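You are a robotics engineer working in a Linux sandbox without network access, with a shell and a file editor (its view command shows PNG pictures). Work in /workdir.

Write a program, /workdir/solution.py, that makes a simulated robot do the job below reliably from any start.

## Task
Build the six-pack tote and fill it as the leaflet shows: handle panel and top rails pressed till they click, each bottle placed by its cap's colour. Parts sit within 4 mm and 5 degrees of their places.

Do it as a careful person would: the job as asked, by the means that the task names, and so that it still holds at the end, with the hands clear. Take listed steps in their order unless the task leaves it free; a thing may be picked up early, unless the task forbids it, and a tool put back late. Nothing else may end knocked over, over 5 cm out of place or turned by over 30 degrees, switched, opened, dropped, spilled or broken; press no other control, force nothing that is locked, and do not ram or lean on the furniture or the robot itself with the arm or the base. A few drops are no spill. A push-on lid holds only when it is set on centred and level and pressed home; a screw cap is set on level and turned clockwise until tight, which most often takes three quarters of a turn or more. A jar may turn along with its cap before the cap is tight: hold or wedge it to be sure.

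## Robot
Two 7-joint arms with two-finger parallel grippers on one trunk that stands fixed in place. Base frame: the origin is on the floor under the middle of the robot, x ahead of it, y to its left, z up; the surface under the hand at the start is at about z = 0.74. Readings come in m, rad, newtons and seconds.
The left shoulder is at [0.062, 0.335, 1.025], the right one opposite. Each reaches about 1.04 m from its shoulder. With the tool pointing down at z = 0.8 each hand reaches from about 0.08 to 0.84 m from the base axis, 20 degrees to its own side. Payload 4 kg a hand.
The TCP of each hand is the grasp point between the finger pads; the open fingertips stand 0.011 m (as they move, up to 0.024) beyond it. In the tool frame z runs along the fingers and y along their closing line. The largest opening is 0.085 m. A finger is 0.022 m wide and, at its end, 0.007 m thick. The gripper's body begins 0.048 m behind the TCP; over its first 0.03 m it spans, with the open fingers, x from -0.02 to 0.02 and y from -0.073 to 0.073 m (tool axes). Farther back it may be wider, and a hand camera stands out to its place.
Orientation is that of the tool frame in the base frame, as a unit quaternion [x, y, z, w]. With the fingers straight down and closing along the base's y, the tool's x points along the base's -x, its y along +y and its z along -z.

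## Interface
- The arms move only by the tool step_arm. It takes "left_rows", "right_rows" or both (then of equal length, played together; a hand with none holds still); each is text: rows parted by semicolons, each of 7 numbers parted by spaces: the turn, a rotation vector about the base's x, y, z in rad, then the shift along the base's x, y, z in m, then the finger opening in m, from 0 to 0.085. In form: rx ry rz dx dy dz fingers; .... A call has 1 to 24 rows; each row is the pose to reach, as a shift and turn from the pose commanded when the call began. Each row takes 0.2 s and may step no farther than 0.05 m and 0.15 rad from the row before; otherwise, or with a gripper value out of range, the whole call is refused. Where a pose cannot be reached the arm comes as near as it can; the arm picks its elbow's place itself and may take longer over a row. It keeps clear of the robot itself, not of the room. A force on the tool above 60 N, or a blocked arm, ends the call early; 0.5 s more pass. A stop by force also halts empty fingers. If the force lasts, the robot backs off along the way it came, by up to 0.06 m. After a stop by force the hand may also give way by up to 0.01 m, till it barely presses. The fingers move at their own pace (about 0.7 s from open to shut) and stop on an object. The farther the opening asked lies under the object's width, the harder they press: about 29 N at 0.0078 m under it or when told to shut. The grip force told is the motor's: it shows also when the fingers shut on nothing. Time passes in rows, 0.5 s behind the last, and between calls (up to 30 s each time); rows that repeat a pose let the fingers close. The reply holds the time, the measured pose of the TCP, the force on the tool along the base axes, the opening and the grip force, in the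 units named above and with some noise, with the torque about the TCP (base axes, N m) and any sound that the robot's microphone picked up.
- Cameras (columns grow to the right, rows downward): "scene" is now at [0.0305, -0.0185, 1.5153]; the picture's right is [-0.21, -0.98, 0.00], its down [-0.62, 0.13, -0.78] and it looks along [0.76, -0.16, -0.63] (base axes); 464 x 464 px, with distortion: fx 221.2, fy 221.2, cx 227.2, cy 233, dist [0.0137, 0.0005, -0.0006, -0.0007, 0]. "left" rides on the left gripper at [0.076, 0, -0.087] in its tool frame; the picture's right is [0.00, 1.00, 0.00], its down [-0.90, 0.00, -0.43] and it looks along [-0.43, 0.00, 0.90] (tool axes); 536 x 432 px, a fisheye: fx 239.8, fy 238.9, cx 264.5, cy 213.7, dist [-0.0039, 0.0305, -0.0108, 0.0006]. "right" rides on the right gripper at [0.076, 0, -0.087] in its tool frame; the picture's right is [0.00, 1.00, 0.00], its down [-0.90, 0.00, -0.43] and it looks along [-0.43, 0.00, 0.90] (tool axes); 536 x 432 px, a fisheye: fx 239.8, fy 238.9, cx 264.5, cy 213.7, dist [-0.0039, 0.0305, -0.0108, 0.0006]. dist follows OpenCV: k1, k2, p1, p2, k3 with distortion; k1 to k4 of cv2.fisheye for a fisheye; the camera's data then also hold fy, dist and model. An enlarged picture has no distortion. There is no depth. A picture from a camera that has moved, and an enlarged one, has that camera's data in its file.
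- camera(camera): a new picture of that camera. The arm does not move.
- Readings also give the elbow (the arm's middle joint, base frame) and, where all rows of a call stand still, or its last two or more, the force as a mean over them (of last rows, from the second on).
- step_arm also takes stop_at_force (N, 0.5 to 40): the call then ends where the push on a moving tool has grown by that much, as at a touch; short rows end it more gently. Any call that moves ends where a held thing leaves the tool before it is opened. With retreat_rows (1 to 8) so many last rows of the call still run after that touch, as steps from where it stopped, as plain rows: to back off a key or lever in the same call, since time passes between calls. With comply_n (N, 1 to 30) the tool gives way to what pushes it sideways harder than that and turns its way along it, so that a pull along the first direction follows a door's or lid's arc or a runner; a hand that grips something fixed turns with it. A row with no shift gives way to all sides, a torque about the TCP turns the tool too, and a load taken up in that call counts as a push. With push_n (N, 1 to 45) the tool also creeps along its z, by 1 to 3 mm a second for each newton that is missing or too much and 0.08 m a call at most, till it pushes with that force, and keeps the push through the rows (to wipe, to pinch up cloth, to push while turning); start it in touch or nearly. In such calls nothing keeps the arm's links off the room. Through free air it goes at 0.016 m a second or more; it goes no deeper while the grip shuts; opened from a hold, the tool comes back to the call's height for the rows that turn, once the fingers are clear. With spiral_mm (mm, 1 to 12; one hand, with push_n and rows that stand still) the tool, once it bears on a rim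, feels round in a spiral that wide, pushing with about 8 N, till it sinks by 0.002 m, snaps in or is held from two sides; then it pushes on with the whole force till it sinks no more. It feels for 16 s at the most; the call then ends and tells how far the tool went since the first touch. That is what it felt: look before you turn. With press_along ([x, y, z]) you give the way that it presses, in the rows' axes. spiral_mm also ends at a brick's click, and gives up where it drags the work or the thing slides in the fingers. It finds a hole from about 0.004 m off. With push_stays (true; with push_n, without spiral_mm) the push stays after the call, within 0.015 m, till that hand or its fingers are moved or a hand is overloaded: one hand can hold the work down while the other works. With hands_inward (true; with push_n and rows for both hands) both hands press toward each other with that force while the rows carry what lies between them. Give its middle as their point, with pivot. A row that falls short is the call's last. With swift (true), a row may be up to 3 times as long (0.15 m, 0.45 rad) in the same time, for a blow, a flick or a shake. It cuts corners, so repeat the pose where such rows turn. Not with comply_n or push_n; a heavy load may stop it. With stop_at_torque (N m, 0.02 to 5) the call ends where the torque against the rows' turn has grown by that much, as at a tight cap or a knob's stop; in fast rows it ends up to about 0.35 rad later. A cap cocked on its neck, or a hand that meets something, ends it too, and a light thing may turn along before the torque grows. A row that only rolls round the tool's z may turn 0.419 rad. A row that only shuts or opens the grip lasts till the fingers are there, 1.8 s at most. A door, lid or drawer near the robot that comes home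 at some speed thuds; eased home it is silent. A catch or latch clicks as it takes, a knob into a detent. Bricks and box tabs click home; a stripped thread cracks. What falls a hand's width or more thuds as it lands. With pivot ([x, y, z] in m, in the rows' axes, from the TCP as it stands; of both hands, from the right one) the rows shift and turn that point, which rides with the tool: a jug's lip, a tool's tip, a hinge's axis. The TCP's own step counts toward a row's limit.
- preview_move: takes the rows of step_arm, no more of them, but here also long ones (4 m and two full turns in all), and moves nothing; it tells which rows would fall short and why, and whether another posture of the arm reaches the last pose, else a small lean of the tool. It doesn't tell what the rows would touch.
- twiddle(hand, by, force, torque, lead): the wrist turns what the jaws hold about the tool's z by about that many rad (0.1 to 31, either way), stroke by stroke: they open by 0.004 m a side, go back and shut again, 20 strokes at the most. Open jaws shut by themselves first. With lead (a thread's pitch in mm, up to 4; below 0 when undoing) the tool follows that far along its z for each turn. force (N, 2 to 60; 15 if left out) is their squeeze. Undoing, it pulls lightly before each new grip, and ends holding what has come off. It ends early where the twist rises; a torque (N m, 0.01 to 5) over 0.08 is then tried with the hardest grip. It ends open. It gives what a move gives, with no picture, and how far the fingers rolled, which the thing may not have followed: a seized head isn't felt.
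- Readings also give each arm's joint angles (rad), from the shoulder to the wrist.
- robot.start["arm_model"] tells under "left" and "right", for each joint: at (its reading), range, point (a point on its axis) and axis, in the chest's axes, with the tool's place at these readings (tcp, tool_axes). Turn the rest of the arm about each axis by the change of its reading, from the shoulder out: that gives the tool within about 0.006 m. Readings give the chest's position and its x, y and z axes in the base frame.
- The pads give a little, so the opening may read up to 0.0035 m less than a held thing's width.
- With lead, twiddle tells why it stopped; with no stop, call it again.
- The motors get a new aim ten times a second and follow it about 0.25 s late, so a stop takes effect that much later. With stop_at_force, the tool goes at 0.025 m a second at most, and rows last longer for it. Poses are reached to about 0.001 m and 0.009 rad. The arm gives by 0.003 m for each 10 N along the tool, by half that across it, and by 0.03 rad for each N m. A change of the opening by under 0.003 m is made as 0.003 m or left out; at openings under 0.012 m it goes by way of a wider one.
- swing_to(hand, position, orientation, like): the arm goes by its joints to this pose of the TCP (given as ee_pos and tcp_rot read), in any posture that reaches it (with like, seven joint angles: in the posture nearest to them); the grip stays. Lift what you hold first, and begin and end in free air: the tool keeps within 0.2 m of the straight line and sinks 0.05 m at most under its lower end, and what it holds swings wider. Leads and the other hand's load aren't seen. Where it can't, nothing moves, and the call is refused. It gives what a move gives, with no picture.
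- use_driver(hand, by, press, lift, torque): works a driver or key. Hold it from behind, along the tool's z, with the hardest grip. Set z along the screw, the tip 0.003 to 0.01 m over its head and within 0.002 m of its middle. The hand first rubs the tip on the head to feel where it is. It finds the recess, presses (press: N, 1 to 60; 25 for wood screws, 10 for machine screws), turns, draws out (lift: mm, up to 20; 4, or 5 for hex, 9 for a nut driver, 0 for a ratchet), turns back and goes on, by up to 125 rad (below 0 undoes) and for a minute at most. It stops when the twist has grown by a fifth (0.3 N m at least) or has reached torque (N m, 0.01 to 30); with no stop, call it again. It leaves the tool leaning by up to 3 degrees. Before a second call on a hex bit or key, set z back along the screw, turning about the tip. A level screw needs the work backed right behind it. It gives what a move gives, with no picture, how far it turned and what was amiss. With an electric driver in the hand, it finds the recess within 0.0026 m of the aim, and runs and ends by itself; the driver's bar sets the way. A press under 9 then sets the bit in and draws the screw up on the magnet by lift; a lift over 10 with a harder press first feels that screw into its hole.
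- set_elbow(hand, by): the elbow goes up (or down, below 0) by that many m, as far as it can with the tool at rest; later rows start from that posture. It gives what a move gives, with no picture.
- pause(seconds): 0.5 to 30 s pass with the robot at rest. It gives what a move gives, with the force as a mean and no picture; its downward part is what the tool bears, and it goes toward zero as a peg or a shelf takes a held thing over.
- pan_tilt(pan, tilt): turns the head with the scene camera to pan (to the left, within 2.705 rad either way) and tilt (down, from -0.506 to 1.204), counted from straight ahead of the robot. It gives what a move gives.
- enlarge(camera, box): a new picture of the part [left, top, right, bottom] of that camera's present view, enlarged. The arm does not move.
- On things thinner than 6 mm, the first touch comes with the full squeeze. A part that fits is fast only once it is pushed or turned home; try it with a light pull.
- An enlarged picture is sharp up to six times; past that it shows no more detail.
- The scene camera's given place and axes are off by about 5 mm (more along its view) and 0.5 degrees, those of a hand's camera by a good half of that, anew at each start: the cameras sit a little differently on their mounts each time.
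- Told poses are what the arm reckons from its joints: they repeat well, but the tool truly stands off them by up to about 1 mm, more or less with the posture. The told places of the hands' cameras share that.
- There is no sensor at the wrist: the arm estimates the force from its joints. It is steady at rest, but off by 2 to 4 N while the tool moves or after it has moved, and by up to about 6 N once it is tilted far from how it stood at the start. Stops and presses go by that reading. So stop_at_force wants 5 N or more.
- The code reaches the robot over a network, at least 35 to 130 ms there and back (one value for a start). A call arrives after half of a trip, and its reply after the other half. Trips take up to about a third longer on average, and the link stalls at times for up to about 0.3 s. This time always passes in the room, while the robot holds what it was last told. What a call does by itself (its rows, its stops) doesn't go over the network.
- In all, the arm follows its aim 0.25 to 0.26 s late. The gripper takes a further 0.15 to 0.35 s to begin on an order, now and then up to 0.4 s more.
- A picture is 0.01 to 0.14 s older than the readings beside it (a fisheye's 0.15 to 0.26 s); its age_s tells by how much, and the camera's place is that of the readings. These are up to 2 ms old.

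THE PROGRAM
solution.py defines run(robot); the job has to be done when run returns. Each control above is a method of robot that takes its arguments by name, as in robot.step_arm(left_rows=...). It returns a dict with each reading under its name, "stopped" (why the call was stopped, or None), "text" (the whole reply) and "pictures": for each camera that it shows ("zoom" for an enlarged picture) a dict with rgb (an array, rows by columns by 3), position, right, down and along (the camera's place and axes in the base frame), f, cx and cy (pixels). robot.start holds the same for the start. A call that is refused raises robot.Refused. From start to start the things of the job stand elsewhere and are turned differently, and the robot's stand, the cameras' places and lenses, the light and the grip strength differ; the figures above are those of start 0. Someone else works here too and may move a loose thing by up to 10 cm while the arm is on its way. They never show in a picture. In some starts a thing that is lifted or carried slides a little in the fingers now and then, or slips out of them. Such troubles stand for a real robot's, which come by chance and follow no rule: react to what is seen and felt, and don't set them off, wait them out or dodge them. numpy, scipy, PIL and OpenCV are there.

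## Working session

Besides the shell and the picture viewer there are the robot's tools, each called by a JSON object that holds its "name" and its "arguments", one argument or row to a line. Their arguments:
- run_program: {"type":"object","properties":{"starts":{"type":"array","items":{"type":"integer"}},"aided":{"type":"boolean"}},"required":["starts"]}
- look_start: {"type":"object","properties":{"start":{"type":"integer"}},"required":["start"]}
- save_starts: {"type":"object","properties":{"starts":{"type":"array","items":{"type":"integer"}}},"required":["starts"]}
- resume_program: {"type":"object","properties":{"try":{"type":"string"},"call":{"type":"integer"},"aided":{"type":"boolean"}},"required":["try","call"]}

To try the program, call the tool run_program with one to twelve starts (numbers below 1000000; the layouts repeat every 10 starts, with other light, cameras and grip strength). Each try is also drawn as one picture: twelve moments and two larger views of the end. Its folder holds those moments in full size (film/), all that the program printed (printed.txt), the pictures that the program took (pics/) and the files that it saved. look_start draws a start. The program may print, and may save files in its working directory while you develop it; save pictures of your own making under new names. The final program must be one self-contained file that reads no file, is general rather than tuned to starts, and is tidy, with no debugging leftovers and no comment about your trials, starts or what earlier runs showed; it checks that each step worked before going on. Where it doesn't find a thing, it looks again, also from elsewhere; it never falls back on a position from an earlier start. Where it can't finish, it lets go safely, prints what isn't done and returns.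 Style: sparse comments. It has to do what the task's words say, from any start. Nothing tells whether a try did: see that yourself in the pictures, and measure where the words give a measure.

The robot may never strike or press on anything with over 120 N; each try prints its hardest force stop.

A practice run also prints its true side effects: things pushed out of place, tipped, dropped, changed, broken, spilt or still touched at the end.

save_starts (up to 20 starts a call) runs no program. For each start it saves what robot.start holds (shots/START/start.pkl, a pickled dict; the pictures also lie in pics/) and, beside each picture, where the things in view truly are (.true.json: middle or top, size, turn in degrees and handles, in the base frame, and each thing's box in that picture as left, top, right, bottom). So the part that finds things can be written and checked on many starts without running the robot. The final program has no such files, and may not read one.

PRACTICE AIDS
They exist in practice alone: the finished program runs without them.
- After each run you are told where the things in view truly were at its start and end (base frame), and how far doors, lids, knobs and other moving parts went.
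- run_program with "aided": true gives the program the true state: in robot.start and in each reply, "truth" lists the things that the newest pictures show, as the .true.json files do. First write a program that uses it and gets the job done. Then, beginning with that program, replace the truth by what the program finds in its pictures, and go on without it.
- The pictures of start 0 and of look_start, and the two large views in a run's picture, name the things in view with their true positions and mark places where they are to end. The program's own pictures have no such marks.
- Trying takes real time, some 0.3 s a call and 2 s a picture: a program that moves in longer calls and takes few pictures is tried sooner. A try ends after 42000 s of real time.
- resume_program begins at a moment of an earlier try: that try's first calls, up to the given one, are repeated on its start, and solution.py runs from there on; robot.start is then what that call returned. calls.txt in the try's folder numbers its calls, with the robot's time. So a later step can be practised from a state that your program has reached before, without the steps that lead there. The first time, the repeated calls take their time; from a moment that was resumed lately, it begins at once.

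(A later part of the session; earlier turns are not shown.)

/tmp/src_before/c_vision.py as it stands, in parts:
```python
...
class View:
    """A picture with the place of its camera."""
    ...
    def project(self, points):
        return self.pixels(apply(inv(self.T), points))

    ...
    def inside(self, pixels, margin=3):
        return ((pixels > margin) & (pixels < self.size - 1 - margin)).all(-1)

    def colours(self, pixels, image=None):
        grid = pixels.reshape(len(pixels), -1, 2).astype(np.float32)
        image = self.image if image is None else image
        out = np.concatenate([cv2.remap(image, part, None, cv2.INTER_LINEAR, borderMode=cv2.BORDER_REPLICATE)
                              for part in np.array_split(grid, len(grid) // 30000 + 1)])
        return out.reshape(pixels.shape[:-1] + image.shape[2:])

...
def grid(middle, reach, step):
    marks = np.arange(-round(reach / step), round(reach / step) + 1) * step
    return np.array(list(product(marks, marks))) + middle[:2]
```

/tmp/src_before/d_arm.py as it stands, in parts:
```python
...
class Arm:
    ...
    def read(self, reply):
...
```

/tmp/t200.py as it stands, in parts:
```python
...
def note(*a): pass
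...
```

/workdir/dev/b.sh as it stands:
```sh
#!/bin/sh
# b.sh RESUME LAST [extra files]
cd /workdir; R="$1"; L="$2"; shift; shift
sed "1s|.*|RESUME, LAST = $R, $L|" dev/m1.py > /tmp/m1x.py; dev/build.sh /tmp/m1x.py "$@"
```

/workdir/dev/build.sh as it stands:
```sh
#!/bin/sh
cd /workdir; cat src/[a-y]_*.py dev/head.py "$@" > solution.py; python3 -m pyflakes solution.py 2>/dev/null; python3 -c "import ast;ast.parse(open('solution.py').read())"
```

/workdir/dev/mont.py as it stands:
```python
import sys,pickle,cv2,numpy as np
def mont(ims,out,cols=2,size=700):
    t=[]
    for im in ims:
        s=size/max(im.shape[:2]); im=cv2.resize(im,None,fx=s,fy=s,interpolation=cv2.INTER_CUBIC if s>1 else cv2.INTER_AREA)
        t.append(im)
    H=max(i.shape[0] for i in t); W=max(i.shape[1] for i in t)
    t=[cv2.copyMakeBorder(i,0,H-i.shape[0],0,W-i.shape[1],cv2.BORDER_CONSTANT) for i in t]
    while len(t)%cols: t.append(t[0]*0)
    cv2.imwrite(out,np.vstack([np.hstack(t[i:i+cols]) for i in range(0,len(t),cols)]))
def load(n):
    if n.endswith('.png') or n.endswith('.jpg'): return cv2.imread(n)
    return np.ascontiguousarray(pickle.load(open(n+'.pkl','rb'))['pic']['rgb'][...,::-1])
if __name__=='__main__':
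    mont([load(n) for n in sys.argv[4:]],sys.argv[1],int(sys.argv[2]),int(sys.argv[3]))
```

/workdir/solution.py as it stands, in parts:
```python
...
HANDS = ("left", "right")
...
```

```bash
cd /workdir; fs=""; for s in 201 202 203 204 205 206 207 208 209; do fs="$fs $(ls runs/056_start$s/pics/*_zoom.png | sort -t/ -k4 -n | awk -F/ '{split($4,a,"_"); print a[1], $0}' | sort -n | tail -1 | cut -d' ' -f2)"; done; python3 dev/mont.py /tmp/m.png 3 420 $fs; cat /tmp/seq.py | head -30; V=1 python3 /tmp/seq.py runs/056_start20[1-9] 2>&1 | cut -c1-250 | head -60
```

```text
import sys,re,glob,os,json
for d in sys.argv[1:]:
    L=[l.split() for l in open(d+'/calls.txt')]
    pics=sorted(((int(os.path.basename(f).split('_')[0]),os.path.basename(f).split('_')[1][:-4]) for f in glob.glob(d+'/pics/*.png')))
    pics=[p for p in pics if p[0]>0]
    s=''; k=0
    for l in L:
        n=l[3]
        if n in('camera','enlarge'):
            c=pics[k][1][0] if k<len(pics) else '?'; k+=1
            s+= {'l':'L','r':'R','s':'S','z':'z'}.get(c,'?')
        else: s+={'step_arm':'.','set_elbow':'','swing_to':'W','pan_tilt':'T','pause':'P'}.get(n,'#')
    s=re.sub(r'\.+',lambda m:'%d'%len(m[0]),s)
    print(d[-3:],len(L),len(pics),k,s.count('W'),s.count('P'),s.count('S'))
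    if os.environ.get('V'): print(s)
201 1203 424 424 4 0 2
1W1WSTSzz3L3L1L4R4R1R1zzzzzzzzzzzzzzzzzzzzzzz4Lz8L4zz4Rz5zzz4Rz5zzzzzzz4Rz5zzz2Rz8R1zzzz3Lz11zLR1zzz6zLR2zLR4zz3Lz10zLR4zzz5zLR2zLR3zz4Rz12zLR4zzR5zLR2zLR7zz3Lz9zLR4zzz5zLR2zLR5zz2Lz13zLR4zzz4zLR2zLR2zLR4zz2zR5zR1zz4Rz9zzzzzz2z3R1zz4Rz4zR6zLR4zzR6zLR
202 1182 394 394 5 0 2
1W1WSTSzz2L4L1L4R4R1R1zzzzzzzzzzzzzzzzzzzzzzz2Rz8R1z2Rz5zzzz2Rz5zzz2Rz13R3zz3Rz8R3z2Rz8R1zz3Lz13zLR4zzz5zLR2zLR6z1W1Lz9zLR1zzz3zLR2zLR4z3Lz13zLR3zzz5zLR2zLR7z3Lz10zLR4zzz4zLR2zLR7z1W1Lz9zLR4zzz7zLR2zLR2zLR6z2zR7zR1z4Rz10zLR4zzR7zLR2zLR2zLR6z4Rz12zLR1
203 1100 403 403 5 0 2
1W1WSTSzz2L3L1L3R4R1R1zzzzzzzzzzzzzzzzzzzzzz2Rz1zzzzzzz2Rz8R1zz2Rz5zzzzzzzzz3Lz11zLR2zzz5zLR2zLR8zz1W1Lz9zLR3zzz5zLR2zLR4z4Rz12zLR4zzR3zLR2zLR7zz3Lz10zLR2zzz5zLR2zLR7zz1W1Lz9zLR4zzz7zLR2zLR2zLR3zz2zR6zR1zz2Rz12zLR4zzR6zLR2zLR2zLR7zz4Rz10zLR4zzR7zLR2z
204 1153 383 383 5 0 2
1W1WSTSzz3L1L1L5R4R1R1zzzzzzzzzzzzzzzzzzzzzzz2Rz11R1z4Rz6zzzz2Rz5zzzz4Rz6zz2Rz8R3z4Rz8R1zz3Lz11zLR4zzz5zLR2zLR8z1W1Lz10zLR4zzz5zLR2zLR5z3Rz12zLR4zzz4zLR2zLR7z3Rz11zLR1zzR2zLR2zLR5z1W1Lz10zLR4zzz7zLR2zLR2zLR3z4Rz11zLR4zzR7zLR2zLR2zLR6z4Rz13zLR4zzR7zLR
205 1175 393 393 6 0 2
1W1WSTSzz3L3L1L3R4R1R1zzzzzzzzzzzzzzzzzzzzzzz4Lz8L4z2Rz6zzzz4Rz7zzzz2Rz8R1zz3Lz11zLR4zzz5zLR2zLR6z1W1Lz10zLR4zzz5zLR2zLR5z3Lz9zLR4zzz5zLR2zLR5z3Lz11zLR2zzz5zLR2zLR7z2Lz10zLR4zzz7zLR2zLR2zLR4z2zR7zR1z4Rz10zLR4zzR6zLR2zLR2zLR8z4Rz11zLR4zzR7zLR1zLR4zzR7
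206 1169 403 403 6 0 2
1W1WSTSzz2L3L1L3R4R1R1zzzzzzzzzzzzzzzzzzzzzzz2Rz8R3z4Rz8zzzzzz3Rz7zz3Rz6zz2Rz8R3z4Rz8R3zz3Lz12zLR4zzz4zLR2zLR4z1W1Lz11zLR4zzz6zLR1zLR4zzz2zLR2zLR5z3Lz9zLR4zzz3zLR2zLR5z3Lz11zLR1zzz4zLR2zLR7z1W1Lz11zLR2zzz5zLR2zLR2zLR7z2zR7zR1z4Rz11zLR4zzR4zLR2zLR2zLR
207 1226 436 436 4 0 2
1W1WSTSzz3L1L1L5R4R1R1zzzzzzzzzzzzzzzzzzzzzzzzz2Rz11R1zz2Rz6zzzzz3Rz5zzz2Rz5zzz2Rz5zzzzzzzz3Rz6zzz2Rz8R1zz2Rz8R1zzzz4Lz11zLR2zzz5zLR2zLR5zz3Lz10zLR4zzz5zLR2zLR5zz4Rz12zLR3zzz2zLR2zLR6zz3Lz11zLR2zzz5zLR1zLR4zzz4zLR1zLR1zzz5zLR2zLR7zz2Lz13zLR4zzz7zLR2z
208 1287 456 456 5 0 2
1W1WSTSzz2L3L1L3R4R1R1zzzzzzzzzzzzzzzzzzzzzzz2Rz9R2z2Rz6zz2Rz5zzzz2Rz6zz2Rz8R1zz3Lz12zLR1zzz2zLR2zLR7z1W1Lz10zLR4zzz4zLR2zLR4z4Lz9zLR2zzz2zLR2zLR5z3Lz10zLR1zLz2zLR2zLR7z1W1Lz10zLR4zzz7zLR2zLR2zLR7z2zR7zR1z2Rz13zLR2zzR7zLR2zLR2zLR4W4z2Rz8zzzzz2L3R1z2R
209 1113 376 376 4 0 2
1W1WSTSzz2L3L1L3R4R1R1zzzzzzzzzzzzzzzzzzzzzzz3Rz14R1z2Rz1zzzzzz2Rz8R1zz3Lz12zLR3zzz5zLR2zLR8z1W1Lz10zLR2zzz5zLR2zLR4z3Lz12zLR1zLz5zLR2zLR7z3Lz11zLR4zzz5zLR2zLR7z2Lz11zLR4zzz4zLR2zLR2zLR7z2zR6zR1z4Rz11zLR1zzR7zLR2zLR2zLR8z4Rz12zLR4zzR6zLR2zLR2zLR6z4Rz
```

View /tmp/m.png

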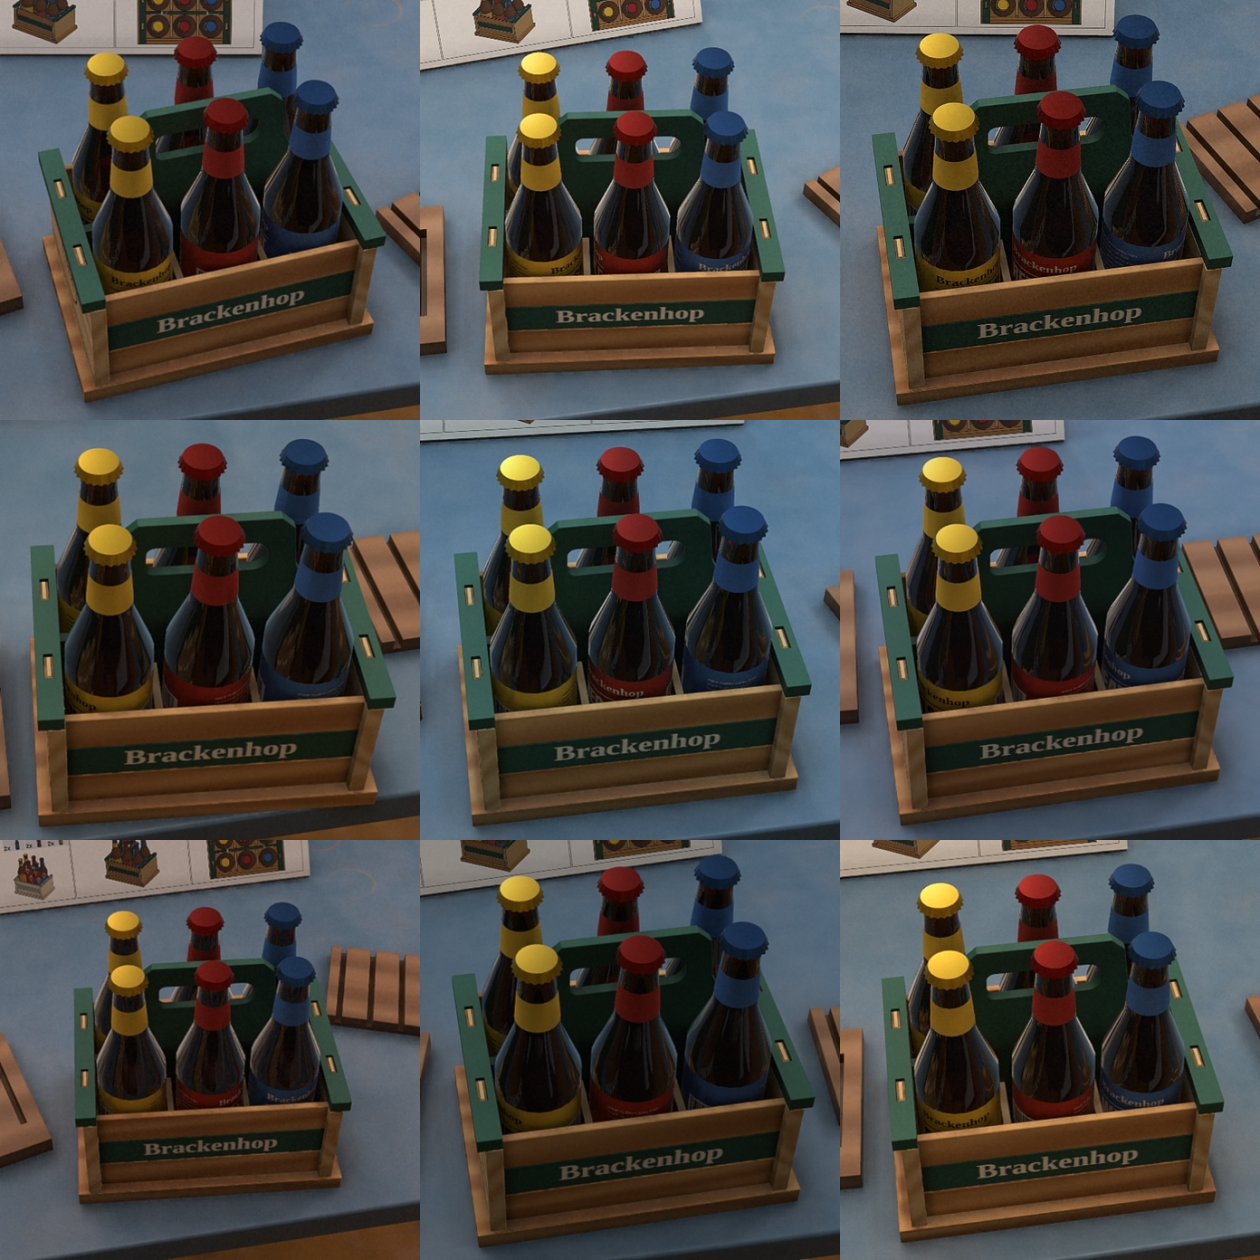

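```bash
cd /workdir; ls shots | wc -l; cat > /tmp/tw.py <<'E'
exec(open('/workdir/dev/off.py').read())
import json
W={'scene':[],'left':[],'right':[]}
for f in glob.glob('/workdir/runs/05[467]_*/pics/000_*.png')+glob.glob('/workdir/shots/*/pics/000_*.png'):
    cam=os.path.basename(f)[4:-4] if 'os' in globals() else f.split('_')[-1][:-4]
    d=json.load(open(f[:-4]+'.json')); d['rgb']=cv2.imread(f)[...,::-1].copy()
    v=View(d,cam); g=grid(np.array([.75,-.15]),.3,.012); g=np.c_[g,np.full(len(g),.74)]
    px=v.project(g); rgb=v.colours(px[v.inside(px)]); rgb=rgb[(rgb[:, 2] > 1.05 * rgb[:, 0]) & (rgb[:, 2] > 40)]
    if len(rgb)>100:
        m=np.median(rgb,0); gain=m/(96,118,127); W[cam].append(np.r_[gain.mean(),gain/gain.mean(),m[2]/m[0]])
for c,w in W.items():
    w=np.array(w); print(c,len(w),'mean',w.mean(0),'sd',w.std(0),'\n  min',w.min(0),'max',w.max(0))
E
python3 /tmp/tw.py
```

```text
10
scene 38 mean [0.934 1.008 0.97  1.022 1.345] sd [0.085 0.034 0.009 0.032 0.086] 
  min [0.81  0.931 0.955 0.965 1.199] max [1.172 1.065 0.992 1.08  1.534]
left 38 mean [1.235 1.015 0.971 1.014 1.324] sd [0.124 0.031 0.01  0.028 0.077] 
  min [0.98  0.929 0.952 0.967 1.186] max [1.582 1.078 0.993 1.083 1.543]
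right 38 mean [1.228 1.019 0.971 1.011 1.315] sd [0.17  0.033 0.009 0.03  0.08 ] 
  min [0.821 0.949 0.951 0.943 1.129] max [1.609 1.106 0.99  1.076 1.5  ]
```

```bash
cd /workdir; cp -r src src_v36; cat > dev/dim.py <<'E'
# pretends that the cameras are worse: more colour cast, darker or brighter, softer, grainier
_vinit, _err = View.__init__, {}
def vinit(self, picture, camera, *a, **k):
    if not _err:
        rng = _err['rng'] = np.random.default_rng(int(picture['f'] * 1e4))
        for c in ('scene', *HANDS):
            cast = rng.choice([-0.055, 0.055]); _err[c] = rng.choice([0.8, 1.2]) * np.array([1 + cast, 1 + rng.normal() * 0.012, 1 - cast]), rng.choice([0.3, 0.7]), rng.choice([1, 3])
            note('ERR', c, *_err[c])
    if 'bent' not in picture and 'rgb' in picture:
        gain, blur, grain = _err[camera]
        rgb = cv2.GaussianBlur(picture['rgb'].astype(np.float32), (0, 0), blur) * gain
        picture = dict(picture, bent=1, rgb=np.clip(rgb + grain * _err['rng'].normal(size=rgb.shape), 0, 255).astype(np.uint8))
    _vinit(self, picture, camera, *a, **k)
View.__init__ = vinit
E
dev/b.sh None 99 dev/dim.py; python3 -m py_compile solution.py
```

```text
(no output)
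```

{"name": "run_program", "arguments": {
  "starts": [210,211,212,213,214,215,216,217,218,219]
}}

```text
start 210: the program ran to its end; ended at 1981 s after 1176 calls; force stops 0; side effects: none; picture: runs/058_start210/film.png
truly, at the start (base frame, m): tote floor middle [0.705, -0.185, 0.748], turned -93.0 degrees; end panel middle [0.626, 0.095, 0.806], turned -79.0 degrees; cross divider middle [0.641, 0.02, 0.787], turned 11.0 degrees; end panel middle [0.618, 0.132, 0.806], turned -79.0 degrees; cross divider middle [0.633, 0.057, 0.787], turned 11.0 degrees; plain slat middle [0.75, -0.377, 0.762], turned 5.0 degrees; plain slat middle [0.753, -0.411, 0.762], turned 5.0 degrees; name slat middle [0.756, -0.445, 0.762], turned 5.0 degrees; name slat middle [0.759, -0.479, 0.762], turned 5.0 degrees; plain slat middle [0.762, -0.513, 0.762], turned 5.0 degrees; plain slat middle [0.765, -0.547, 0.762], turned 5.0 degrees; yellow-capped bottle middle [0.605, 0.323, 0.853], turned -170.0 degrees; red-capped bottle middle [0.695, 0.334, 0.853], turned -82.0 degrees; blue-capped bottle middle [0.883, 0.147, 0.853], turned 87.0 degrees; yellow-capped bottle middle [0.715, -0.686, 0.853], turned -84.0 degrees; red-capped bottle middle [0.828, -0.679, 0.853], turned 117.0 degrees
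truly, at the end (base frame, m): tote floor middle [0.602, -0.175, 0.748], turned -93.0 degrees; end panel middle [0.608, -0.067, 0.804], turned 87.0 degrees; cross divider middle [0.601, -0.21, 0.785], turned -3.0 degrees; end panel middle [0.598, -0.283, 0.804], turned -93.0 degrees; cross divider middle [0.604, -0.14, 0.785], turned -3.0 degrees; plain slat middle [0.532, -0.172, 0.772], turned 87.0 degrees; name slat middle [0.674, -0.178, 0.804], turned 87.0 degrees; name slat middle [0.532, -0.172, 0.804], turned 88.0 degrees; plain slat middle [0.532, -0.172, 0.835], turned 87.0 degrees; plain slat middle [0.674, -0.179, 0.835], turned 87.0 degrees; yellow-capped bottle middle [0.571, -0.103, 0.869], turned 173.0 degrees; red-capped bottle middle [0.565, -0.175, 0.869], turned -55.0 degrees; blue-capped bottle middle [0.564, -0.243, 0.869], turned 70.0 degrees; yellow-capped bottle middle [0.642, -0.108, 0.869], turned 4.0 degrees; red-capped bottle middle [0.639, -0.178, 0.869], turned 127.0 degrees; blue-capped bottle middle [0.636, -0.247, 0.869], turned -62.0 degrees

start 211: the program ran to its end; ended at 1814 s after 1190 calls; force stops 0; side effects: none; picture: runs/058_start211/film.png
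truly, at the start (base frame, m): tote floor middle [0.719, -0.164, 0.748], turned -85.0 degrees; end panel middle [0.69, 0.112, 0.806], turned -78.0 degrees; cross divider middle [0.705, 0.038, 0.787], turned 12.0 degrees; end panel middle [0.682, 0.15, 0.806], turned -78.0 degrees; cross divider middle [0.697, 0.075, 0.787], turned 12.0 degrees; plain slat middle [0.622, -0.354, 0.762], turned 20.0 degrees; plain slat middle [0.634, -0.386, 0.762], turned 20.0 degrees; name slat middle [0.646, -0.418, 0.762], turned 20.0 degrees; name slat middle [0.658, -0.45, 0.762], turned 20.0 degrees; plain slat middle [0.669, -0.481, 0.762], turned 20.0 degrees; plain slat middle [0.681, -0.513, 0.762], turned 20.0 degrees; yellow-capped bottle middle [0.569, 0.321, 0.853], turned -101.0 degrees; red-capped bottle middle [0.689, 0.312, 0.853], turned -66.0 degrees; blue-capped bottle middle [0.895, 0.359, 0.853], turned 170.0 degrees; yellow-capped bottle middle [0.664, -0.603, 0.853], turned 84.0 degrees; red-capped bottle middle [0.862, -0.667, 0.853], turned 110.0 degrees
truly, at the end (base frame, m): tote floor middle [0.626, -0.151, 0.748], turned -85.0 degrees; end panel middle [0.616, -0.043, 0.804], turned 95.0 degrees; cross divider middle [0.628, -0.186, 0.785], turned 4.0 degrees; end panel middle [0.634, -0.259, 0.804], turned -85.0 degrees; cross divider middle [0.622, -0.116, 0.785], turned 5.0 degrees; plain slat middle [0.554, -0.157, 0.772], turned 95.0 degrees; name slat middle [0.554, -0.157, 0.804], turned 95.0 degrees; plain slat middle [0.696, -0.145, 0.835], turned 95.0 degrees; plain slat middle [0.554, -0.156, 0.835], turned 95.0 degrees; yellow-capped bottle middle [0.583, -0.085, 0.869], turned -80.0 degrees; red-capped bottle middle [0.661, -0.148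, 0.869], turned -31.0 degrees; blue-capped bottle middle [0.595, -0.223, 0.869], turned 146.0 degrees; yellow-capped bottle middle [0.655, -0.078, 0.869], turned 179.0 degrees; red-capped bottle middle [0.59, -0.153, 0.869], turned 115.0 degrees; blue-capped bottle middle [0.667, -0.219, 0.869], turned 120.0 degrees; handle panel middle [0.626, -0.151, 0.853], turned -85.0 degrees

start 212: the program ran to its end; ended at 1967 s after 1219 calls; force stops 0; side effects: none; picture: runs/058_start212/film.png
truly, at the start (base frame, m): tote floor middle [0.709, -0.131, 0.748], turned -96.0 degrees; end panel middle [0.661, 0.135, 0.806], turned -91.0 degrees; cross divider middle [0.659, 0.059, 0.787], turned -1.0 degrees; end panel middle [0.662, 0.173, 0.806], turned -91.0 degrees; cross divider middle [0.66, 0.097, 0.787], turned -1.0 degrees; plain slat middle [0.664, -0.353, 0.762], turned 27.0 degrees; plain slat middle [0.679, -0.384, 0.762], turned 27.0 degrees; name slat middle [0.694, -0.414, 0.762], turned 27.0 degrees; name slat middle [0.71, -0.444, 0.762], turned 27.0 degrees; plain slat middle [0.725, -0.475, 0.762], turned 27.0 degrees; plain slat middle [0.74, -0.505, 0.762], turned 27.0 degrees; yellow-capped bottle middle [0.6, 0.298, 0.853], turned -28.0 degrees; red-capped bottle middle [0.761, 0.382, 0.853], turned -63.0 degrees; blue-capped bottle middle [0.921, 0.286, 0.853], turned -67.0 degrees; yellow-capped bottle middle [0.74, -0.607, 0.853], turned 91.0 degrees; red-capped bottle middle [0.942, -0.589, 0.853], turned 135.0 degrees
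truly, at the end (base frame, m): tote floor middle [0.627, -0.123, 0.748], turned -95.0 degrees; end panel middle [0.637, -0.015, 0.804], turned 85.0 degrees; cross divider middle [0.63, -0.088, 0.785], turned -5.0 degrees; end panel middle [0.617, -0.231, 0.804], turned -95.0 degrees; cross divider middle [0.623, -0.158, 0.785], turned -5.0 degrees; plain slat middle [0.556, -0.116, 0.772], turned 85.0 degrees; name slat middle [0.556, -0.116, 0.804], turned 85.0 degrees; plain slat middle [0.698, -0.129, 0.835], turned 85.0 degrees; plain slat middle [0.556, -0.117, 0.835], turned 85.0 degrees; yellow-capped bottle middle [0.598, -0.05, 0.869], turned -2.0 degrees; red-capped bottle middle [0.662, -0.127, 0.869], turned -98.0 degrees; blue-capped bottle middle [0.585, -0.188, 0.869], turned -28.0 degrees; yellow-capped bottle middle [0.669, -0.058, 0.869], turned 161.0 degrees; red-capped bottle middle [0.591, -0.12, 0.869], turned 160.0 degrees; blue-capped bottle middle [0.658, -0.197, 0.869], turned -119.0 degrees; handle panel middle [0.627, -0.123, 0.853], turned -95.0 degrees

start 213: the program ran to its end; ended at 1871 s after 1087 calls; force stops 0; side effects: none; picture: runs/058_start213/film.png
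truly, at the start (base frame, m): tote floor middle [0.72, -0.15, 0.748], turned -90.0 degrees; end panel middle [0.656, 0.132, 0.806], turned -102.0 degrees; cross divider middle [0.641, 0.058, 0.787], turned -12.0 degrees; end panel middle [0.664, 0.17, 0.806], turned -102.0 degrees; cross divider middle [0.648, 0.095, 0.787], turned -12.0 degrees; plain slat middle [0.736, -0.332, 0.762], turned 17.0 degrees; plain slat middle [0.747, -0.365, 0.762], turned 17.0 degrees; name slat middle [0.757, -0.397, 0.762], turned 17.0 degrees; name slat middle [0.767, -0.429, 0.762], turned 17.0 degrees; plain slat middle [0.777, -0.462, 0.762], turned 17.0 degrees; plain slat middle [0.787, -0.494, 0.762], turned 17.0 degrees; yellow-capped bottle middle [0.615, 0.392, 0.853], turned -91.0 degrees; red-capped bottle middle [0.695, 0.297, 0.853], turned -102.0 degrees; blue-capped bottle middle [0.864, 0.395, 0.853], turned 6.0 degrees; yellow-capped bottle middle [0.663, -0.592, 0.853], turned 15.0 degrees; red-capped bottle middle [0.862, -0.641, 0.853], turned -166.0 degrees
truly, at the end (base frame, m): tote floor middle [0.626, -0.131, 0.748], turned -89.0 degrees; end panel middle [0.625, -0.022, 0.804], turned 91.0 degrees; cross divider middle [0.626, -0.166, 0.785], turned 1.0 degrees; end panel middle [0.628, -0.238, 0.804], turned -89.0 degrees; cross divider middle [0.626, -0.096, 0.785], turned 1.0 degrees; plain slat middle [0.555, -0.131, 0.772], turned 91.0 degrees; name slat middle [0.697, -0.13, 0.804], turned 91.0 degrees; name slat middle [0.555, -0.131, 0.804], turned 91.0 degrees; plain slat middle [0.697, -0.129, 0.835], turned 91.0 degrees; plain slat middle [0.555, -0.131, 0.835], turned 91.0 degrees; yellow-capped bottle middle [0.589, -0.06, 0.869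], turned -165.0 degrees; red-capped bottle middle [0.663, -0.129, 0.869], turned -72.0 degrees; blue-capped bottle middle [0.592, -0.2, 0.869], turned -24.0 degrees; yellow-capped bottle middle [0.661, -0.06, 0.869], turned 105.0 degrees; red-capped bottle middle [0.591, -0.131, 0.869], turned -120.0 degrees; blue-capped bottle middle [0.664, -0.2, 0.869], turned -114.0 degrees

start 214: the program ran to its end; ended at 2117 s after 1295 calls; force stops 0; side effects: none; picture: runs/058_start214/film.png
truly, at the start (base frame, m): tote floor middle [0.74, -0.194, 0.748], turned -94.0 degrees; end panel middle [0.619, 0.063, 0.806], turned -92.0 degrees; cross divider middle [0.617, -0.013, 0.787], turned -2.0 degrees; end panel middle [0.62, 0.101, 0.806], turned -92.0 degrees; cross divider middle [0.618, 0.025, 0.787], turned -2.0 degrees; plain slat middle [0.692, -0.356, 0.762], turned 2.0 degrees; plain slat middle [0.693, -0.39, 0.762], turned 2.0 degrees; name slat middle [0.694, -0.424, 0.762], turned 2.0 degrees; name slat middle [0.695, -0.458, 0.762], turned 2.0 degrees; plain slat middle [0.696, -0.492, 0.762], turned 2.0 degrees; plain slat middle [0.697, -0.526, 0.762], turned 2.0 degrees; yellow-capped bottle middle [0.595, 0.276, 0.853], turned -117.0 degrees; red-capped bottle middle [0.689, 0.307, 0.853], turned -100.0 degrees; blue-capped bottle middle [0.804, 0.237, 0.853], turned 63.0 degrees; yellow-capped bottle middle [0.621, -0.591, 0.853], turned -89.0 degrees; red-capped bottle middle [0.904, -0.666, 0.853], turned 40.0 degrees
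truly, at the end (base frame, m): tote floor middle [0.598, -0.179, 0.748], turned -94.0 degrees; end panel middle [0.606, -0.071, 0.804], turned 85.0 degrees; cross divider middle [0.6, -0.144, 0.785], turned -5.0 degrees; end panel middle [0.589, -0.287, 0.804], turned -95.0 degrees; cross divider middle [0.595, -0.214, 0.785], turned -4.0 degrees; plain slat middle [0.527, -0.173, 0.772], turned 85.0 degrees; name slat middle [0.668, -0.185, 0.804], turned 85.0 degrees; name slat middle [0.527, -0.173, 0.804], turned 85.0 degrees; plain slat middle [0.668, -0.185, 0.835], turned 85.0 degrees; plain slat middle [0.527, -0.173, 0.835], turned 85.0 degrees; yellow-capped bottle middle [0.567, -0.106, 0.869], turned -167.0 degrees; red-capped bottle middle [0.632, -0.183, 0.869], turned -75.0 degrees; blue-capped bottle middle [0.556, -0.245, 0.869], turned 41.0 degrees; yellow-capped bottle middle [0.639, -0.113, 0.869], turned 56.0 degrees; red-capped bottle middle [0.562, -0.178, 0.869], turned 65.0 degrees; blue-capped bottle middle [0.629, -0.252, 0.869], turned 35.0 degrees

start 215: the program ran to its end; ended at 1944 s after 1194 calls; force stops 0; side effects: none; picture: runs/058_start215/film.png
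truly, at the start (base frame, m): tote floor middle [0.712, -0.169, 0.748], turned -91.0 degrees; end panel middle [0.714, 0.12, 0.806], turned -87.0 degrees; cross divider middle [0.718, 0.045, 0.787], turned 3.0 degrees; end panel middle [0.711, 0.158, 0.806], turned -87.0 degrees; cross divider middle [0.716, 0.083, 0.787], turned 3.0 degrees; plain slat middle [0.668, -0.367, 0.762], turned 16.0 degrees; plain slat middle [0.677, -0.399, 0.762], turned 16.0 degrees; name slat middle [0.686, -0.432, 0.762], turned 16.0 degrees; name slat middle [0.695, -0.465, 0.762], turned 16.0 degrees; plain slat middle [0.704, -0.498, 0.762], turned 16.0 degrees; plain slat middle [0.714, -0.53, 0.762], turned 16.0 degrees; yellow-capped bottle middle [0.568, 0.308, 0.853], turned 148.0 degrees; red-capped bottle middle [0.752, 0.312, 0.853], turned 154.0 degrees; blue-capped bottle middle [0.902, 0.304, 0.853], turned -15.0 degrees; yellow-capped bottle middle [0.707, -0.638, 0.853], turned -70.0 degrees; red-capped bottle middle [0.89, -0.6, 0.853], turned -133.0 degrees
truly, at the end (base frame, m): tote floor middle [0.616, -0.137, 0.748], turned -89.0 degrees; end panel middle [0.615, -0.029, 0.804], turned 91.0 degrees; cross divider middle [0.616, -0.103, 0.785], turned 1.0 degrees; end panel middle [0.617, -0.246, 0.804], turned -89.0 degrees; cross divider middle [0.616, -0.172, 0.785], turned 1.0 degrees; plain slat middle [0.545, -0.138, 0.772], turned 91.0 degrees; name slat middle [0.687, -0.136, 0.804], turned 91.0 degrees; name slat middle [0.545, -0.138, 0.804], turned 91.0 degrees; plain slat middle [0.687, -0.137, 0.835], turned 91.0 degrees; plain slat middle [0.545, -0.138, 0.835], turned 91.0 degrees; yellow-capped bottle middle [0.581, -0.067, 0.869],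 turned 104.0 degrees; red-capped bottle middle [0.653, -0.137, 0.869], turned -176.0 degrees; blue-capped bottle middle [0.582, -0.206, 0.869], turned 15.0 degrees; yellow-capped bottle middle [0.653, -0.067, 0.869], turned 17.0 degrees; red-capped bottle middle [0.582, -0.138, 0.869], turned -134.0 degrees; blue-capped bottle middle [0.653, -0.206, 0.869], turned -77.0 degrees

start 216: the program ran to its end; ended at 2010 s after 1234 calls; force stops 0; side effects: none; picture: runs/058_start216/film.png
truly, at the start (base frame, m): tote floor middle [0.733, -0.151, 0.748], turned -90.0 degrees; end panel middle [0.72, 0.088, 0.806], turned -93.0 degrees; cross divider middle [0.716, 0.012, 0.787], turned -3.0 degrees; end panel middle [0.722, 0.126, 0.806], turned -93.0 degrees; cross divider middle [0.718, 0.05, 0.787], turned -3.0 degrees; plain slat middle [0.723, -0.31, 0.762], turned 1.0 degrees; plain slat middle [0.723, -0.344, 0.762], turned 1.0 degrees; name slat middle [0.724, -0.378, 0.762], turned 1.0 degrees; name slat middle [0.724, -0.412, 0.762], turned 1.0 degrees; plain slat middle [0.724, -0.446, 0.762], turned 1.0 degrees; plain slat middle [0.725, -0.48, 0.762], turned 1.0 degrees; yellow-capped bottle middle [0.602, 0.361, 0.853], turned -152.0 degrees; red-capped bottle middle [0.713, 0.268, 0.853], turned 153.0 degrees; blue-capped bottle middle [0.949, 0.232, 0.853], turned -177.0 degrees; yellow-capped bottle middle [0.685, -0.607, 0.853], turned -58.0 degrees; red-capped bottle middle [0.89, -0.555, 0.853], turned 22.0 degrees
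truly, at the end (base frame, m): tote floor middle [0.615, -0.151, 0.748], turned -90.0 degrees; end panel middle [0.614, -0.042, 0.804], turned 90.0 degrees; cross divider middle [0.615, -0.186, 0.785], turned 0.0 degrees; end panel middle [0.615, -0.259, 0.804], turned -90.0 degrees; cross divider middle [0.614, -0.116, 0.785], turned 0.0 degrees; plain slat middle [0.543, -0.151, 0.772], turned 90.0 degrees; name slat middle [0.543, -0.151, 0.804], turned 90.0 degrees; plain slat middle [0.685, -0.15, 0.835], turned 90.0 degrees; plain slat middle [0.543, -0.151, 0.835], turned 90.0 degrees; yellow-capped bottle middle [0.579, -0.08, 0.869], turned -137.0 degrees; red-capped bottle middle [0.651, -0.151, 0.869], turned -177.0 degrees; blue-capped bottle middle [0.579, -0.22, 0.869], turned -176.0 degrees; yellow-capped bottle middle [0.651, -0.08, 0.869], turned 33.0 degrees; red-capped bottle middle [0.579, -0.152, 0.869], turned 38.0 degrees; blue-capped bottle middle [0.651, -0.221, 0.869], turned -134.0 degrees; handle panel middle [0.615, -0.151, 0.853], turned -90.0 degrees

start 217: the program ran to its end; ended at 1893 s after 1163 calls; force stops 0; side effects: none; picture: runs/058_start217/film.png
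truly, at the start (base frame, m): tote floor middle [0.747, -0.148, 0.748], turned -95.0 degrees; end panel middle [0.674, 0.111, 0.806], turned -75.0 degrees; cross divider middle [0.693, 0.037, 0.787], turned 15.0 degrees; end panel middle [0.664, 0.148, 0.806], turned -75.0 degrees; cross divider middle [0.683, 0.074, 0.787], turned 15.0 degrees; plain slat middle [0.794, -0.349, 0.762], turned -21.0 degrees; plain slat middle [0.782, -0.381, 0.762], turned -21.0 degrees; name slat middle [0.77, -0.413, 0.762], turned -21.0 degrees; name slat middle [0.758, -0.445, 0.762], turned -21.0 degrees; plain slat middle [0.746, -0.477, 0.762], turned -21.0 degrees; plain slat middle [0.733, -0.508, 0.762], turned -21.0 degrees; yellow-capped bottle middle [0.614, 0.316, 0.853], turned 98.0 degrees; red-capped bottle middle [0.7, 0.289, 0.853], turned -102.0 degrees; blue-capped bottle middle [0.909, 0.249, 0.853], turned -120.0 degrees; yellow-capped bottle middle [0.708, -0.612, 0.853], turned -80.0 degrees; red-capped bottle middle [0.938, -0.55, 0.853], turned -44.0 degrees
truly, at the end (base frame, m): tote floor middle [0.613, -0.14, 0.748], turned -95.0 degrees; end panel middle [0.622, -0.032, 0.804], turned 85.0 degrees; cross divider middle [0.615, -0.105, 0.785], turned -5.0 degrees; end panel middle [0.603, -0.247, 0.804], turned -95.0 degrees; cross divider middle [0.609, -0.174, 0.785], turned -5.0 degrees; plain slat middle [0.541, -0.133, 0.835], turned 85.0 degrees; plain slat middle [0.683, -0.146, 0.835], turned 85.0 degrees; name slat middle [0.542, -0.133, 0.804], turned 85.0 degrees; name slat middle [0.683, -0.146, 0.804], turned 85.0 degrees; plain slat middle [0.542, -0.133, 0.772], turned 85.0 degrees; yellow-capped bottle middle [0.583, -0.067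, 0.869], turned 92.0 degrees; red-capped bottle middle [0.648, -0.143, 0.869], turned -78.0 degrees; blue-capped bottle middle [0.57, -0.207, 0.869], turned -81.0 degrees; yellow-capped bottle middle [0.655, -0.074, 0.869], turned 5.0 degrees; red-capped bottle middle [0.576, -0.137, 0.869], turned -34.0 degrees; blue-capped bottle middle [0.643, -0.213, 0.869], turned -70.0 degrees

start 218: the program ran to its end; ended at 1771 s after 1111 calls; force stops 0; side effects: none; picture: runs/058_start218/film.png
truly, at the start (base frame, m): tote floor middle [0.732, -0.17, 0.748], turned -89.0 degrees; end panel middle [0.675, 0.103, 0.806], turned -102.0 degrees; cross divider middle [0.659, 0.028, 0.787], turned -12.0 degrees; end panel middle [0.683, 0.14, 0.806], turned -102.0 degrees; cross divider middle [0.667, 0.066, 0.787], turned -12.0 degrees; plain slat middle [0.655, -0.351, 0.762], turned -5.0 degrees; plain slat middle [0.652, -0.385, 0.762], turned -5.0 degrees; name slat middle [0.649, -0.419, 0.762], turned -5.0 degrees; name slat middle [0.646, -0.453, 0.762], turned -5.0 degrees; plain slat middle [0.643, -0.486, 0.762], turned -5.0 degrees; plain slat middle [0.641, -0.52, 0.762], turned -5.0 degrees; yellow-capped bottle middle [0.568, 0.401, 0.853], turned -113.0 degrees; red-capped bottle middle [0.628, 0.301, 0.853], turned -9.0 degrees; blue-capped bottle middle [0.844, 0.285, 0.853], turned 76.0 degrees; yellow-capped bottle middle [0.707, -0.618, 0.853], turned -85.0 degrees; red-capped bottle middle [0.851, -0.599, 0.853], turned -65.0 degrees
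truly, at the end (base frame, m): tote floor middle [0.617, -0.166, 0.748], turned -88.0 degrees; end panel middle [0.614, -0.058, 0.804], turned 92.0 degrees; cross divider middle [0.617, -0.201, 0.785], turned 2.0 degrees; end panel middle [0.62, -0.274, 0.804], turned -88.0 degrees; cross divider middle [0.615, -0.131, 0.785], turned 2.0 degrees; plain slat middle [0.546, -0.168, 0.835], turned 91.0 degrees; name slat middle [0.546, -0.168, 0.804], turned 92.0 degrees; plain slat middle [0.545, -0.168, 0.772], turned 92.0 degrees; plain slat middle [0.687, -0.164, 0.835], turned 92.0 degrees; yellow-capped bottle middle [0.58, -0.097, 0.869], turned -96.0 degrees; red-capped bottle middle [0.581, -0.168, 0.869], turned 22.0 degrees; blue-capped bottle middle [0.583, -0.238, 0.869], turned 108.0 degrees; yellow-capped bottle middle [0.651, -0.094, 0.869], turned 6.0 degrees; red-capped bottle middle [0.654, -0.167, 0.869], turned -49.0 degrees; blue-capped bottle middle [0.654, -0.235, 0.869], turned 105.0 degrees; handle panel middle [0.617, -0.166, 0.853], turned -88.0 degrees

start 219: the program ran to its end; ended at 1857 s after 1171 calls; force stops 0; side effects: none; picture: runs/058_start219/film.png
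truly, at the start (base frame, m): tote floor middle [0.696, -0.142, 0.748], turned 89.0 degrees; end panel middle [0.675, 0.141, 0.806], turned -93.0 degrees; cross divider middle [0.671, 0.065, 0.787], turned -3.0 degrees; end panel middle [0.677, 0.179, 0.806], turned -93.0 degrees; cross divider middle [0.673, 0.103, 0.787], turned -3.0 degrees; plain slat middle [0.676, -0.329, 0.762], turned 4.0 degrees; plain slat middle [0.679, -0.362, 0.762], turned 4.0 degrees; name slat middle [0.681, -0.396, 0.762], turned 4.0 degrees; name slat middle [0.684, -0.43, 0.762], turned 4.0 degrees; plain slat middle [0.686, -0.464, 0.762], turned 4.0 degrees; plain slat middle [0.689, -0.498, 0.762], turned 4.0 degrees; yellow-capped bottle middle [0.591, 0.328, 0.853], turned -100.0 degrees; red-capped bottle middle [0.717, 0.331, 0.853], turned -103.0 degrees; blue-capped bottle middle [0.909, 0.335, 0.853], turned -165.0 degrees; yellow-capped bottle middle [0.697, -0.641, 0.853], turned 49.0 degrees; red-capped bottle middle [0.9, -0.706, 0.853], turned 59.0 degrees
truly, at the end (base frame, m): tote floor middle [0.624, -0.137, 0.748], turned 90.0 degrees; end panel middle [0.624, -0.029, 0.804], turned 90.0 degrees; cross divider middle [0.623, -0.172, 0.785], turned 0.0 degrees; end panel middle [0.623, -0.245, 0.804], turned -90.0 degrees; cross divider middle [0.624, -0.103, 0.785], turned 0.0 degrees; plain slat middle [0.553, -0.137, 0.772], turned 90.0 degrees; name slat middle [0.695, -0.137, 0.804], turned 90.0 degrees; name slat middle [0.553, -0.137, 0.804], turned 90.0 degrees; plain slat middle [0.695, -0.137, 0.835], turned 90.0 degrees; plain slat middle [0.553, -0.137, 0.835], turned 90.0 degrees; yellow-capped bottle middle [0.589, -0.067, 0.869], turned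 -100.0 degrees; red-capped bottle middle [0.659, -0.137, 0.869], turned -73.0 degrees; blue-capped bottle middle [0.588, -0.206, 0.869], turned -136.0 degrees; yellow-capped bottle middle [0.662, -0.068, 0.869], turned 139.0 degrees; red-capped bottle middle [0.588, -0.138, 0.869], turned 88.0 degrees; blue-capped bottle middle [0.661, -0.208, 0.869], turned -156.0 degrees
```

```bash
cd /workdir; python3 dev/final.py; for s in 210 211 212 213 214 215 216 217 218 219; do echo == $s; grep -E "AGAIN|hunted|located|MOVED|CAP|DONE|DRAG|PICK|REGRIP|ADOPT" runs/058_start$s/notes.txt | cut -c1-130; awk '/ final /{for(i=1;i<=NF;i++) if($i ~ /^[01]\.[0-9][0-9]$/){printf "%s ",$i; break}} END{print ""}' runs/058_start$s/notes.txt; done
```

```text
2904 lines, longest 156
== 210
  58  103 MOVED leaflet False 0.65 [860.0 -204.0 740.0|0.00 0.00 0.00] [1030.0 -155.9 739.6|0.07 -0.05 0.75]
 592  979 AGAIN the right arm has flipped over
 604 1006 AGAIN the right arm has flipped over
 716 1183 AGAIN the top rail has slipped in the fingers
 877 1458 AGAIN the red-capped bottle has slipped in the fingers
1164 1952 located floor 0.74 [602.1 -175.4 756.8|0.06 -0.13 -2.47]
1175 1979 DONE
0.93 0.92 0.81 0.86 0.89 0.93 0.85 0.88 
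== 211
  10   27 hunted blue-capped bottle scene [580.1 -607.4 740.3|0.03 0.00 0.00]
  50   92 located blue-capped bottle 0.79 [574.8 -604.8 740.3|-0.01 -0.02 -0.23]
  57   92 MOVED leaflet False 0.64 [866.0 -144.0 740.0|0.00 0.00 0.00] [982.5 -72.6 740.6|-0.06 -0.05 -10.26]
  58   92 located blue-capped bottle 0.79 [574.9 -604.8 740.3|-0.01 -0.03 -0.23]
  58   92 MOVED blue-capped bottle False 0.64 [866.0 -144.0 740.0|0.00 0.00 0.00] [574.9 -604.8 740.3|-0.01 -0.03 -0.23]
  61   92 located blue-capped bottle 0.79 [574.8 -604.8 740.4|-0.02 -0.03 -0.23]
  83  134 located blue-capped bottle 0.78 [574.8 -604.7 740.4|-0.02 -0.04 -0.23]
  98  158 located blue-capped bottle 0.79 [574.8 -604.7 740.5|-0.02 -0.04 -0.23]
 118  180 located blue-capped bottle 0.80 [574.7 -604.6 740.6|-0.03 -0.06 -0.23]
 121  180 located blue-capped bottle 0.79 [574.7 -604.6 740.6|-0.04 -0.06 -0.23]
 136  205 located blue-capped bottle 0.80 [574.7 -604.6 740.7|-0.04 -0.07 -0.23]
 155  236 located blue-capped bottle 0.79 [574.7 -604.5 740.7|-0.05 -0.08 -0.23]
 158  236 located blue-capped bottle 0.79 [574.6 -604.5 740.8|-0.05 -0.08 -0.23]
 255  380 located blue-capped bottle 0.79 [574.6 -604.5 740.8|-0.06 -0.09 -0.23]
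 299  442 located blue-capped bottle 0.79 [574.5 -604.4 740.9|-0.07 -0.09 -0.23]
 348  512 located blue-capped bottle 0.80 [574.5 -604.4 740.9|-0.07 -0.10 -0.23]
 420  624 located blue-capped bottle 0.79 [574.4 -604.3 741.0|-0.08 -0.11 -0.23]
 477  710 located blue-capped bottle 0.78 [574.4 -604.3 741.1|-0.08 -0.11 -0.23]
 536  797 located blue-capped bottle 0.79 [574.4 -604.3 741.1|-0.09 -0.12 -0.23]
 591  884 located blue-capped bottle 0.78 [574.4 -604.3 741.1|-0.09 -0.12 -0.23]
 648  972 located blue-capped bottle 0.79 [574.4 -604.3 741.2|-0.10 -0.13 -0.23]
 703 1051 located blue-capped bottle 0.80 [574.4 -604.2 741.2|-0.11 -0.13 -0.23]
 759 1137 located blue-capped bottle 0.80 [574.3 -604.2 741.2|-0.11 -0.13 -0.23]
 802 1200 located blue-capped bottle 0.79 [574.3 -604.2 741.3|-0.11 -0.14 -0.23]
 819 1222 located blue-capped bottle 0.77 [574.3 -604.1 741.3|-0.11 -0.15 -0.23]
 859 1278 located blue-capped bottle 0.79 [574.3 -604.1 741.4|-0.12 -0.15 -0.23]
 878 1303 located blue-capped bottle 0.79 [574.3 -604.1 741.4|-0.12 -0.15 -0.23]
1178 1783 located floor 0.70 [625.1 -152.2 757.2|0.01 -0.15 4.77]
1189 1812 DONE
0.83 0.79 0.77 0.84 0.88 0.89 0.80 0.86 
== 212
  60   97 MOVED leaflet False 0.63 [848.0 -138.0 740.0|0.00 0.00 0.00] [998.3 -65.5 739.9|-0.02 -0.03 7.01]
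  70  121 AGAIN the top rail was not where it had been
 726 1158 AGAIN the top rail has slipped in the fingers
 863 1371 located floor 0.80 [627.1 -123.2 755.8|-0.10 -0.10 -5.28]
1099 1751 AGAIN the yellow-capped bottle has slipped in the fingers
1106 1768 AGAIN the yellow-capped bottle keeps sliding
1207 1938 located floor 0.69 [627.3 -123.0 756.0|0.07 -0.10 -5.36]
1218 1965 DONE
0.84 0.85 0.87 0.87 0.89 0.79 0.85 0.85 
== 213
  54   91 MOVED leaflet False 0.55 [854.0 -156.0 740.0|0.00 0.00 0.00] [996.4 -71.8 741.1|-0.02 -0.07 -10.03]
1074 1841 located floor 0.73 [625.8 -130.3 757.6|-0.03 0.01 0.82]
1086 1869 DONE
0.78 0.81 0.86 0.87 0.85 0.76 0.88 0.80 
== 214
  57   98 MOVED leaflet False 0.66 [842.0 -156.0 740.0|0.00 0.00 0.00] [1015.6 -61.5 739.4|0.05 -0.00 1.13]
 658 1054 AGAIN the plain slat has slipped in the fingers
 798 1294 AGAIN the top rail has slipped in the fingers
1003 1616 AGAIN the yellow-capped bottle has slipped in the fingers
1011 1638 AGAIN the yellow-capped bottle keeps sliding
1283 2086 located floor 0.75 [596.4 -178.6 756.8|-0.01 -0.13 -5.00]
1294 2115 DONE
0.84 0.81 0.81 0.77 0.85 0.86 0.72 0.86 
== 215
  55   97 MOVED leaflet False 0.57 [848.0 -150.0 740.0|0.00 0.00 0.00] [1009.9 -117.2 740.8|0.01 -0.09 -3.07]
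  68  123 AGAIN the top rail has slipped in the fingers
1182 1916 located floor 0.74 [615.2 -137.1 757.0|0.07 0.24 0.68]
1193 1942 DONE
0.87 0.85 0.91 0.88 0.83 0.79 0.92 0.89 
== 216
  54   88 MOVED leaflet False 0.49 [878.0 -162.0 740.0|0.00 0.00 0.00] [989.2 -35.5 740.2|-0.01 -0.03 -1.05]
  55   88 MOVED blue-capped bottle False 0.70 [878.0 -162.0 740.0|0.00 0.00 0.00] [587.2 -576.6 740.1|0.02 -0.01 0.03]
1167 1880 located floor 0.76 [614.0 -150.7 757.7|-0.01 -0.08 0.39]
1220 1977 located floor 0.74 [614.0 -150.7 757.7|-0.03 -0.04 0.38]
1233 2008 DONE
0.87 0.83 0.87 0.91 0.88 0.78 0.85 0.88 
== 217
  56   94 MOVED slat rack False 0.69 [842.0 -150.0 740.0|0.00 0.00 0.00] [763.5 -429.6 739.5|-0.09 0.07 -21.06]
  57   94 MOVED leaflet False 0.61 [842.0 -150.0 740.0|0.00 0.00 0.00] [1024.4 -167.3 739.5|0.04 -0.03 1.20]
1151 1867 located floor 0.78 [612.0 -139.8 756.4|0.10 -0.17 -5.16]
1162 1891 DONE
0.79 0.83 0.87 0.86 0.86 0.81 0.88 0.82 
== 218
  53   88 MOVED leaflet False 0.68 [854.0 -162.0 740.0|0.00 0.00 0.00] [959.9 -117.8 739.8|0.13 -0.07 4.38]
1110 1769 DONE
0.91 0.80 0.80 0.82 0.89 0.92 0.87 0.87 
== 219
  57   94 MOVED leaflet False 0.60 [848.0 -132.0 740.0|0.00 0.00 0.00] [1003.0 -35.8 740.2|-0.01 -0.05 -0.17]
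 739 1154 AGAIN the top rail was not where it had been
1159 1828 located floor 0.71 [623.5 -137.4 756.6|0.07 -0.05 -0.22]
1170 1855 DONE
0.84 0.84 0.74 0.87 0.88 0.90 0.89 0.82 
```

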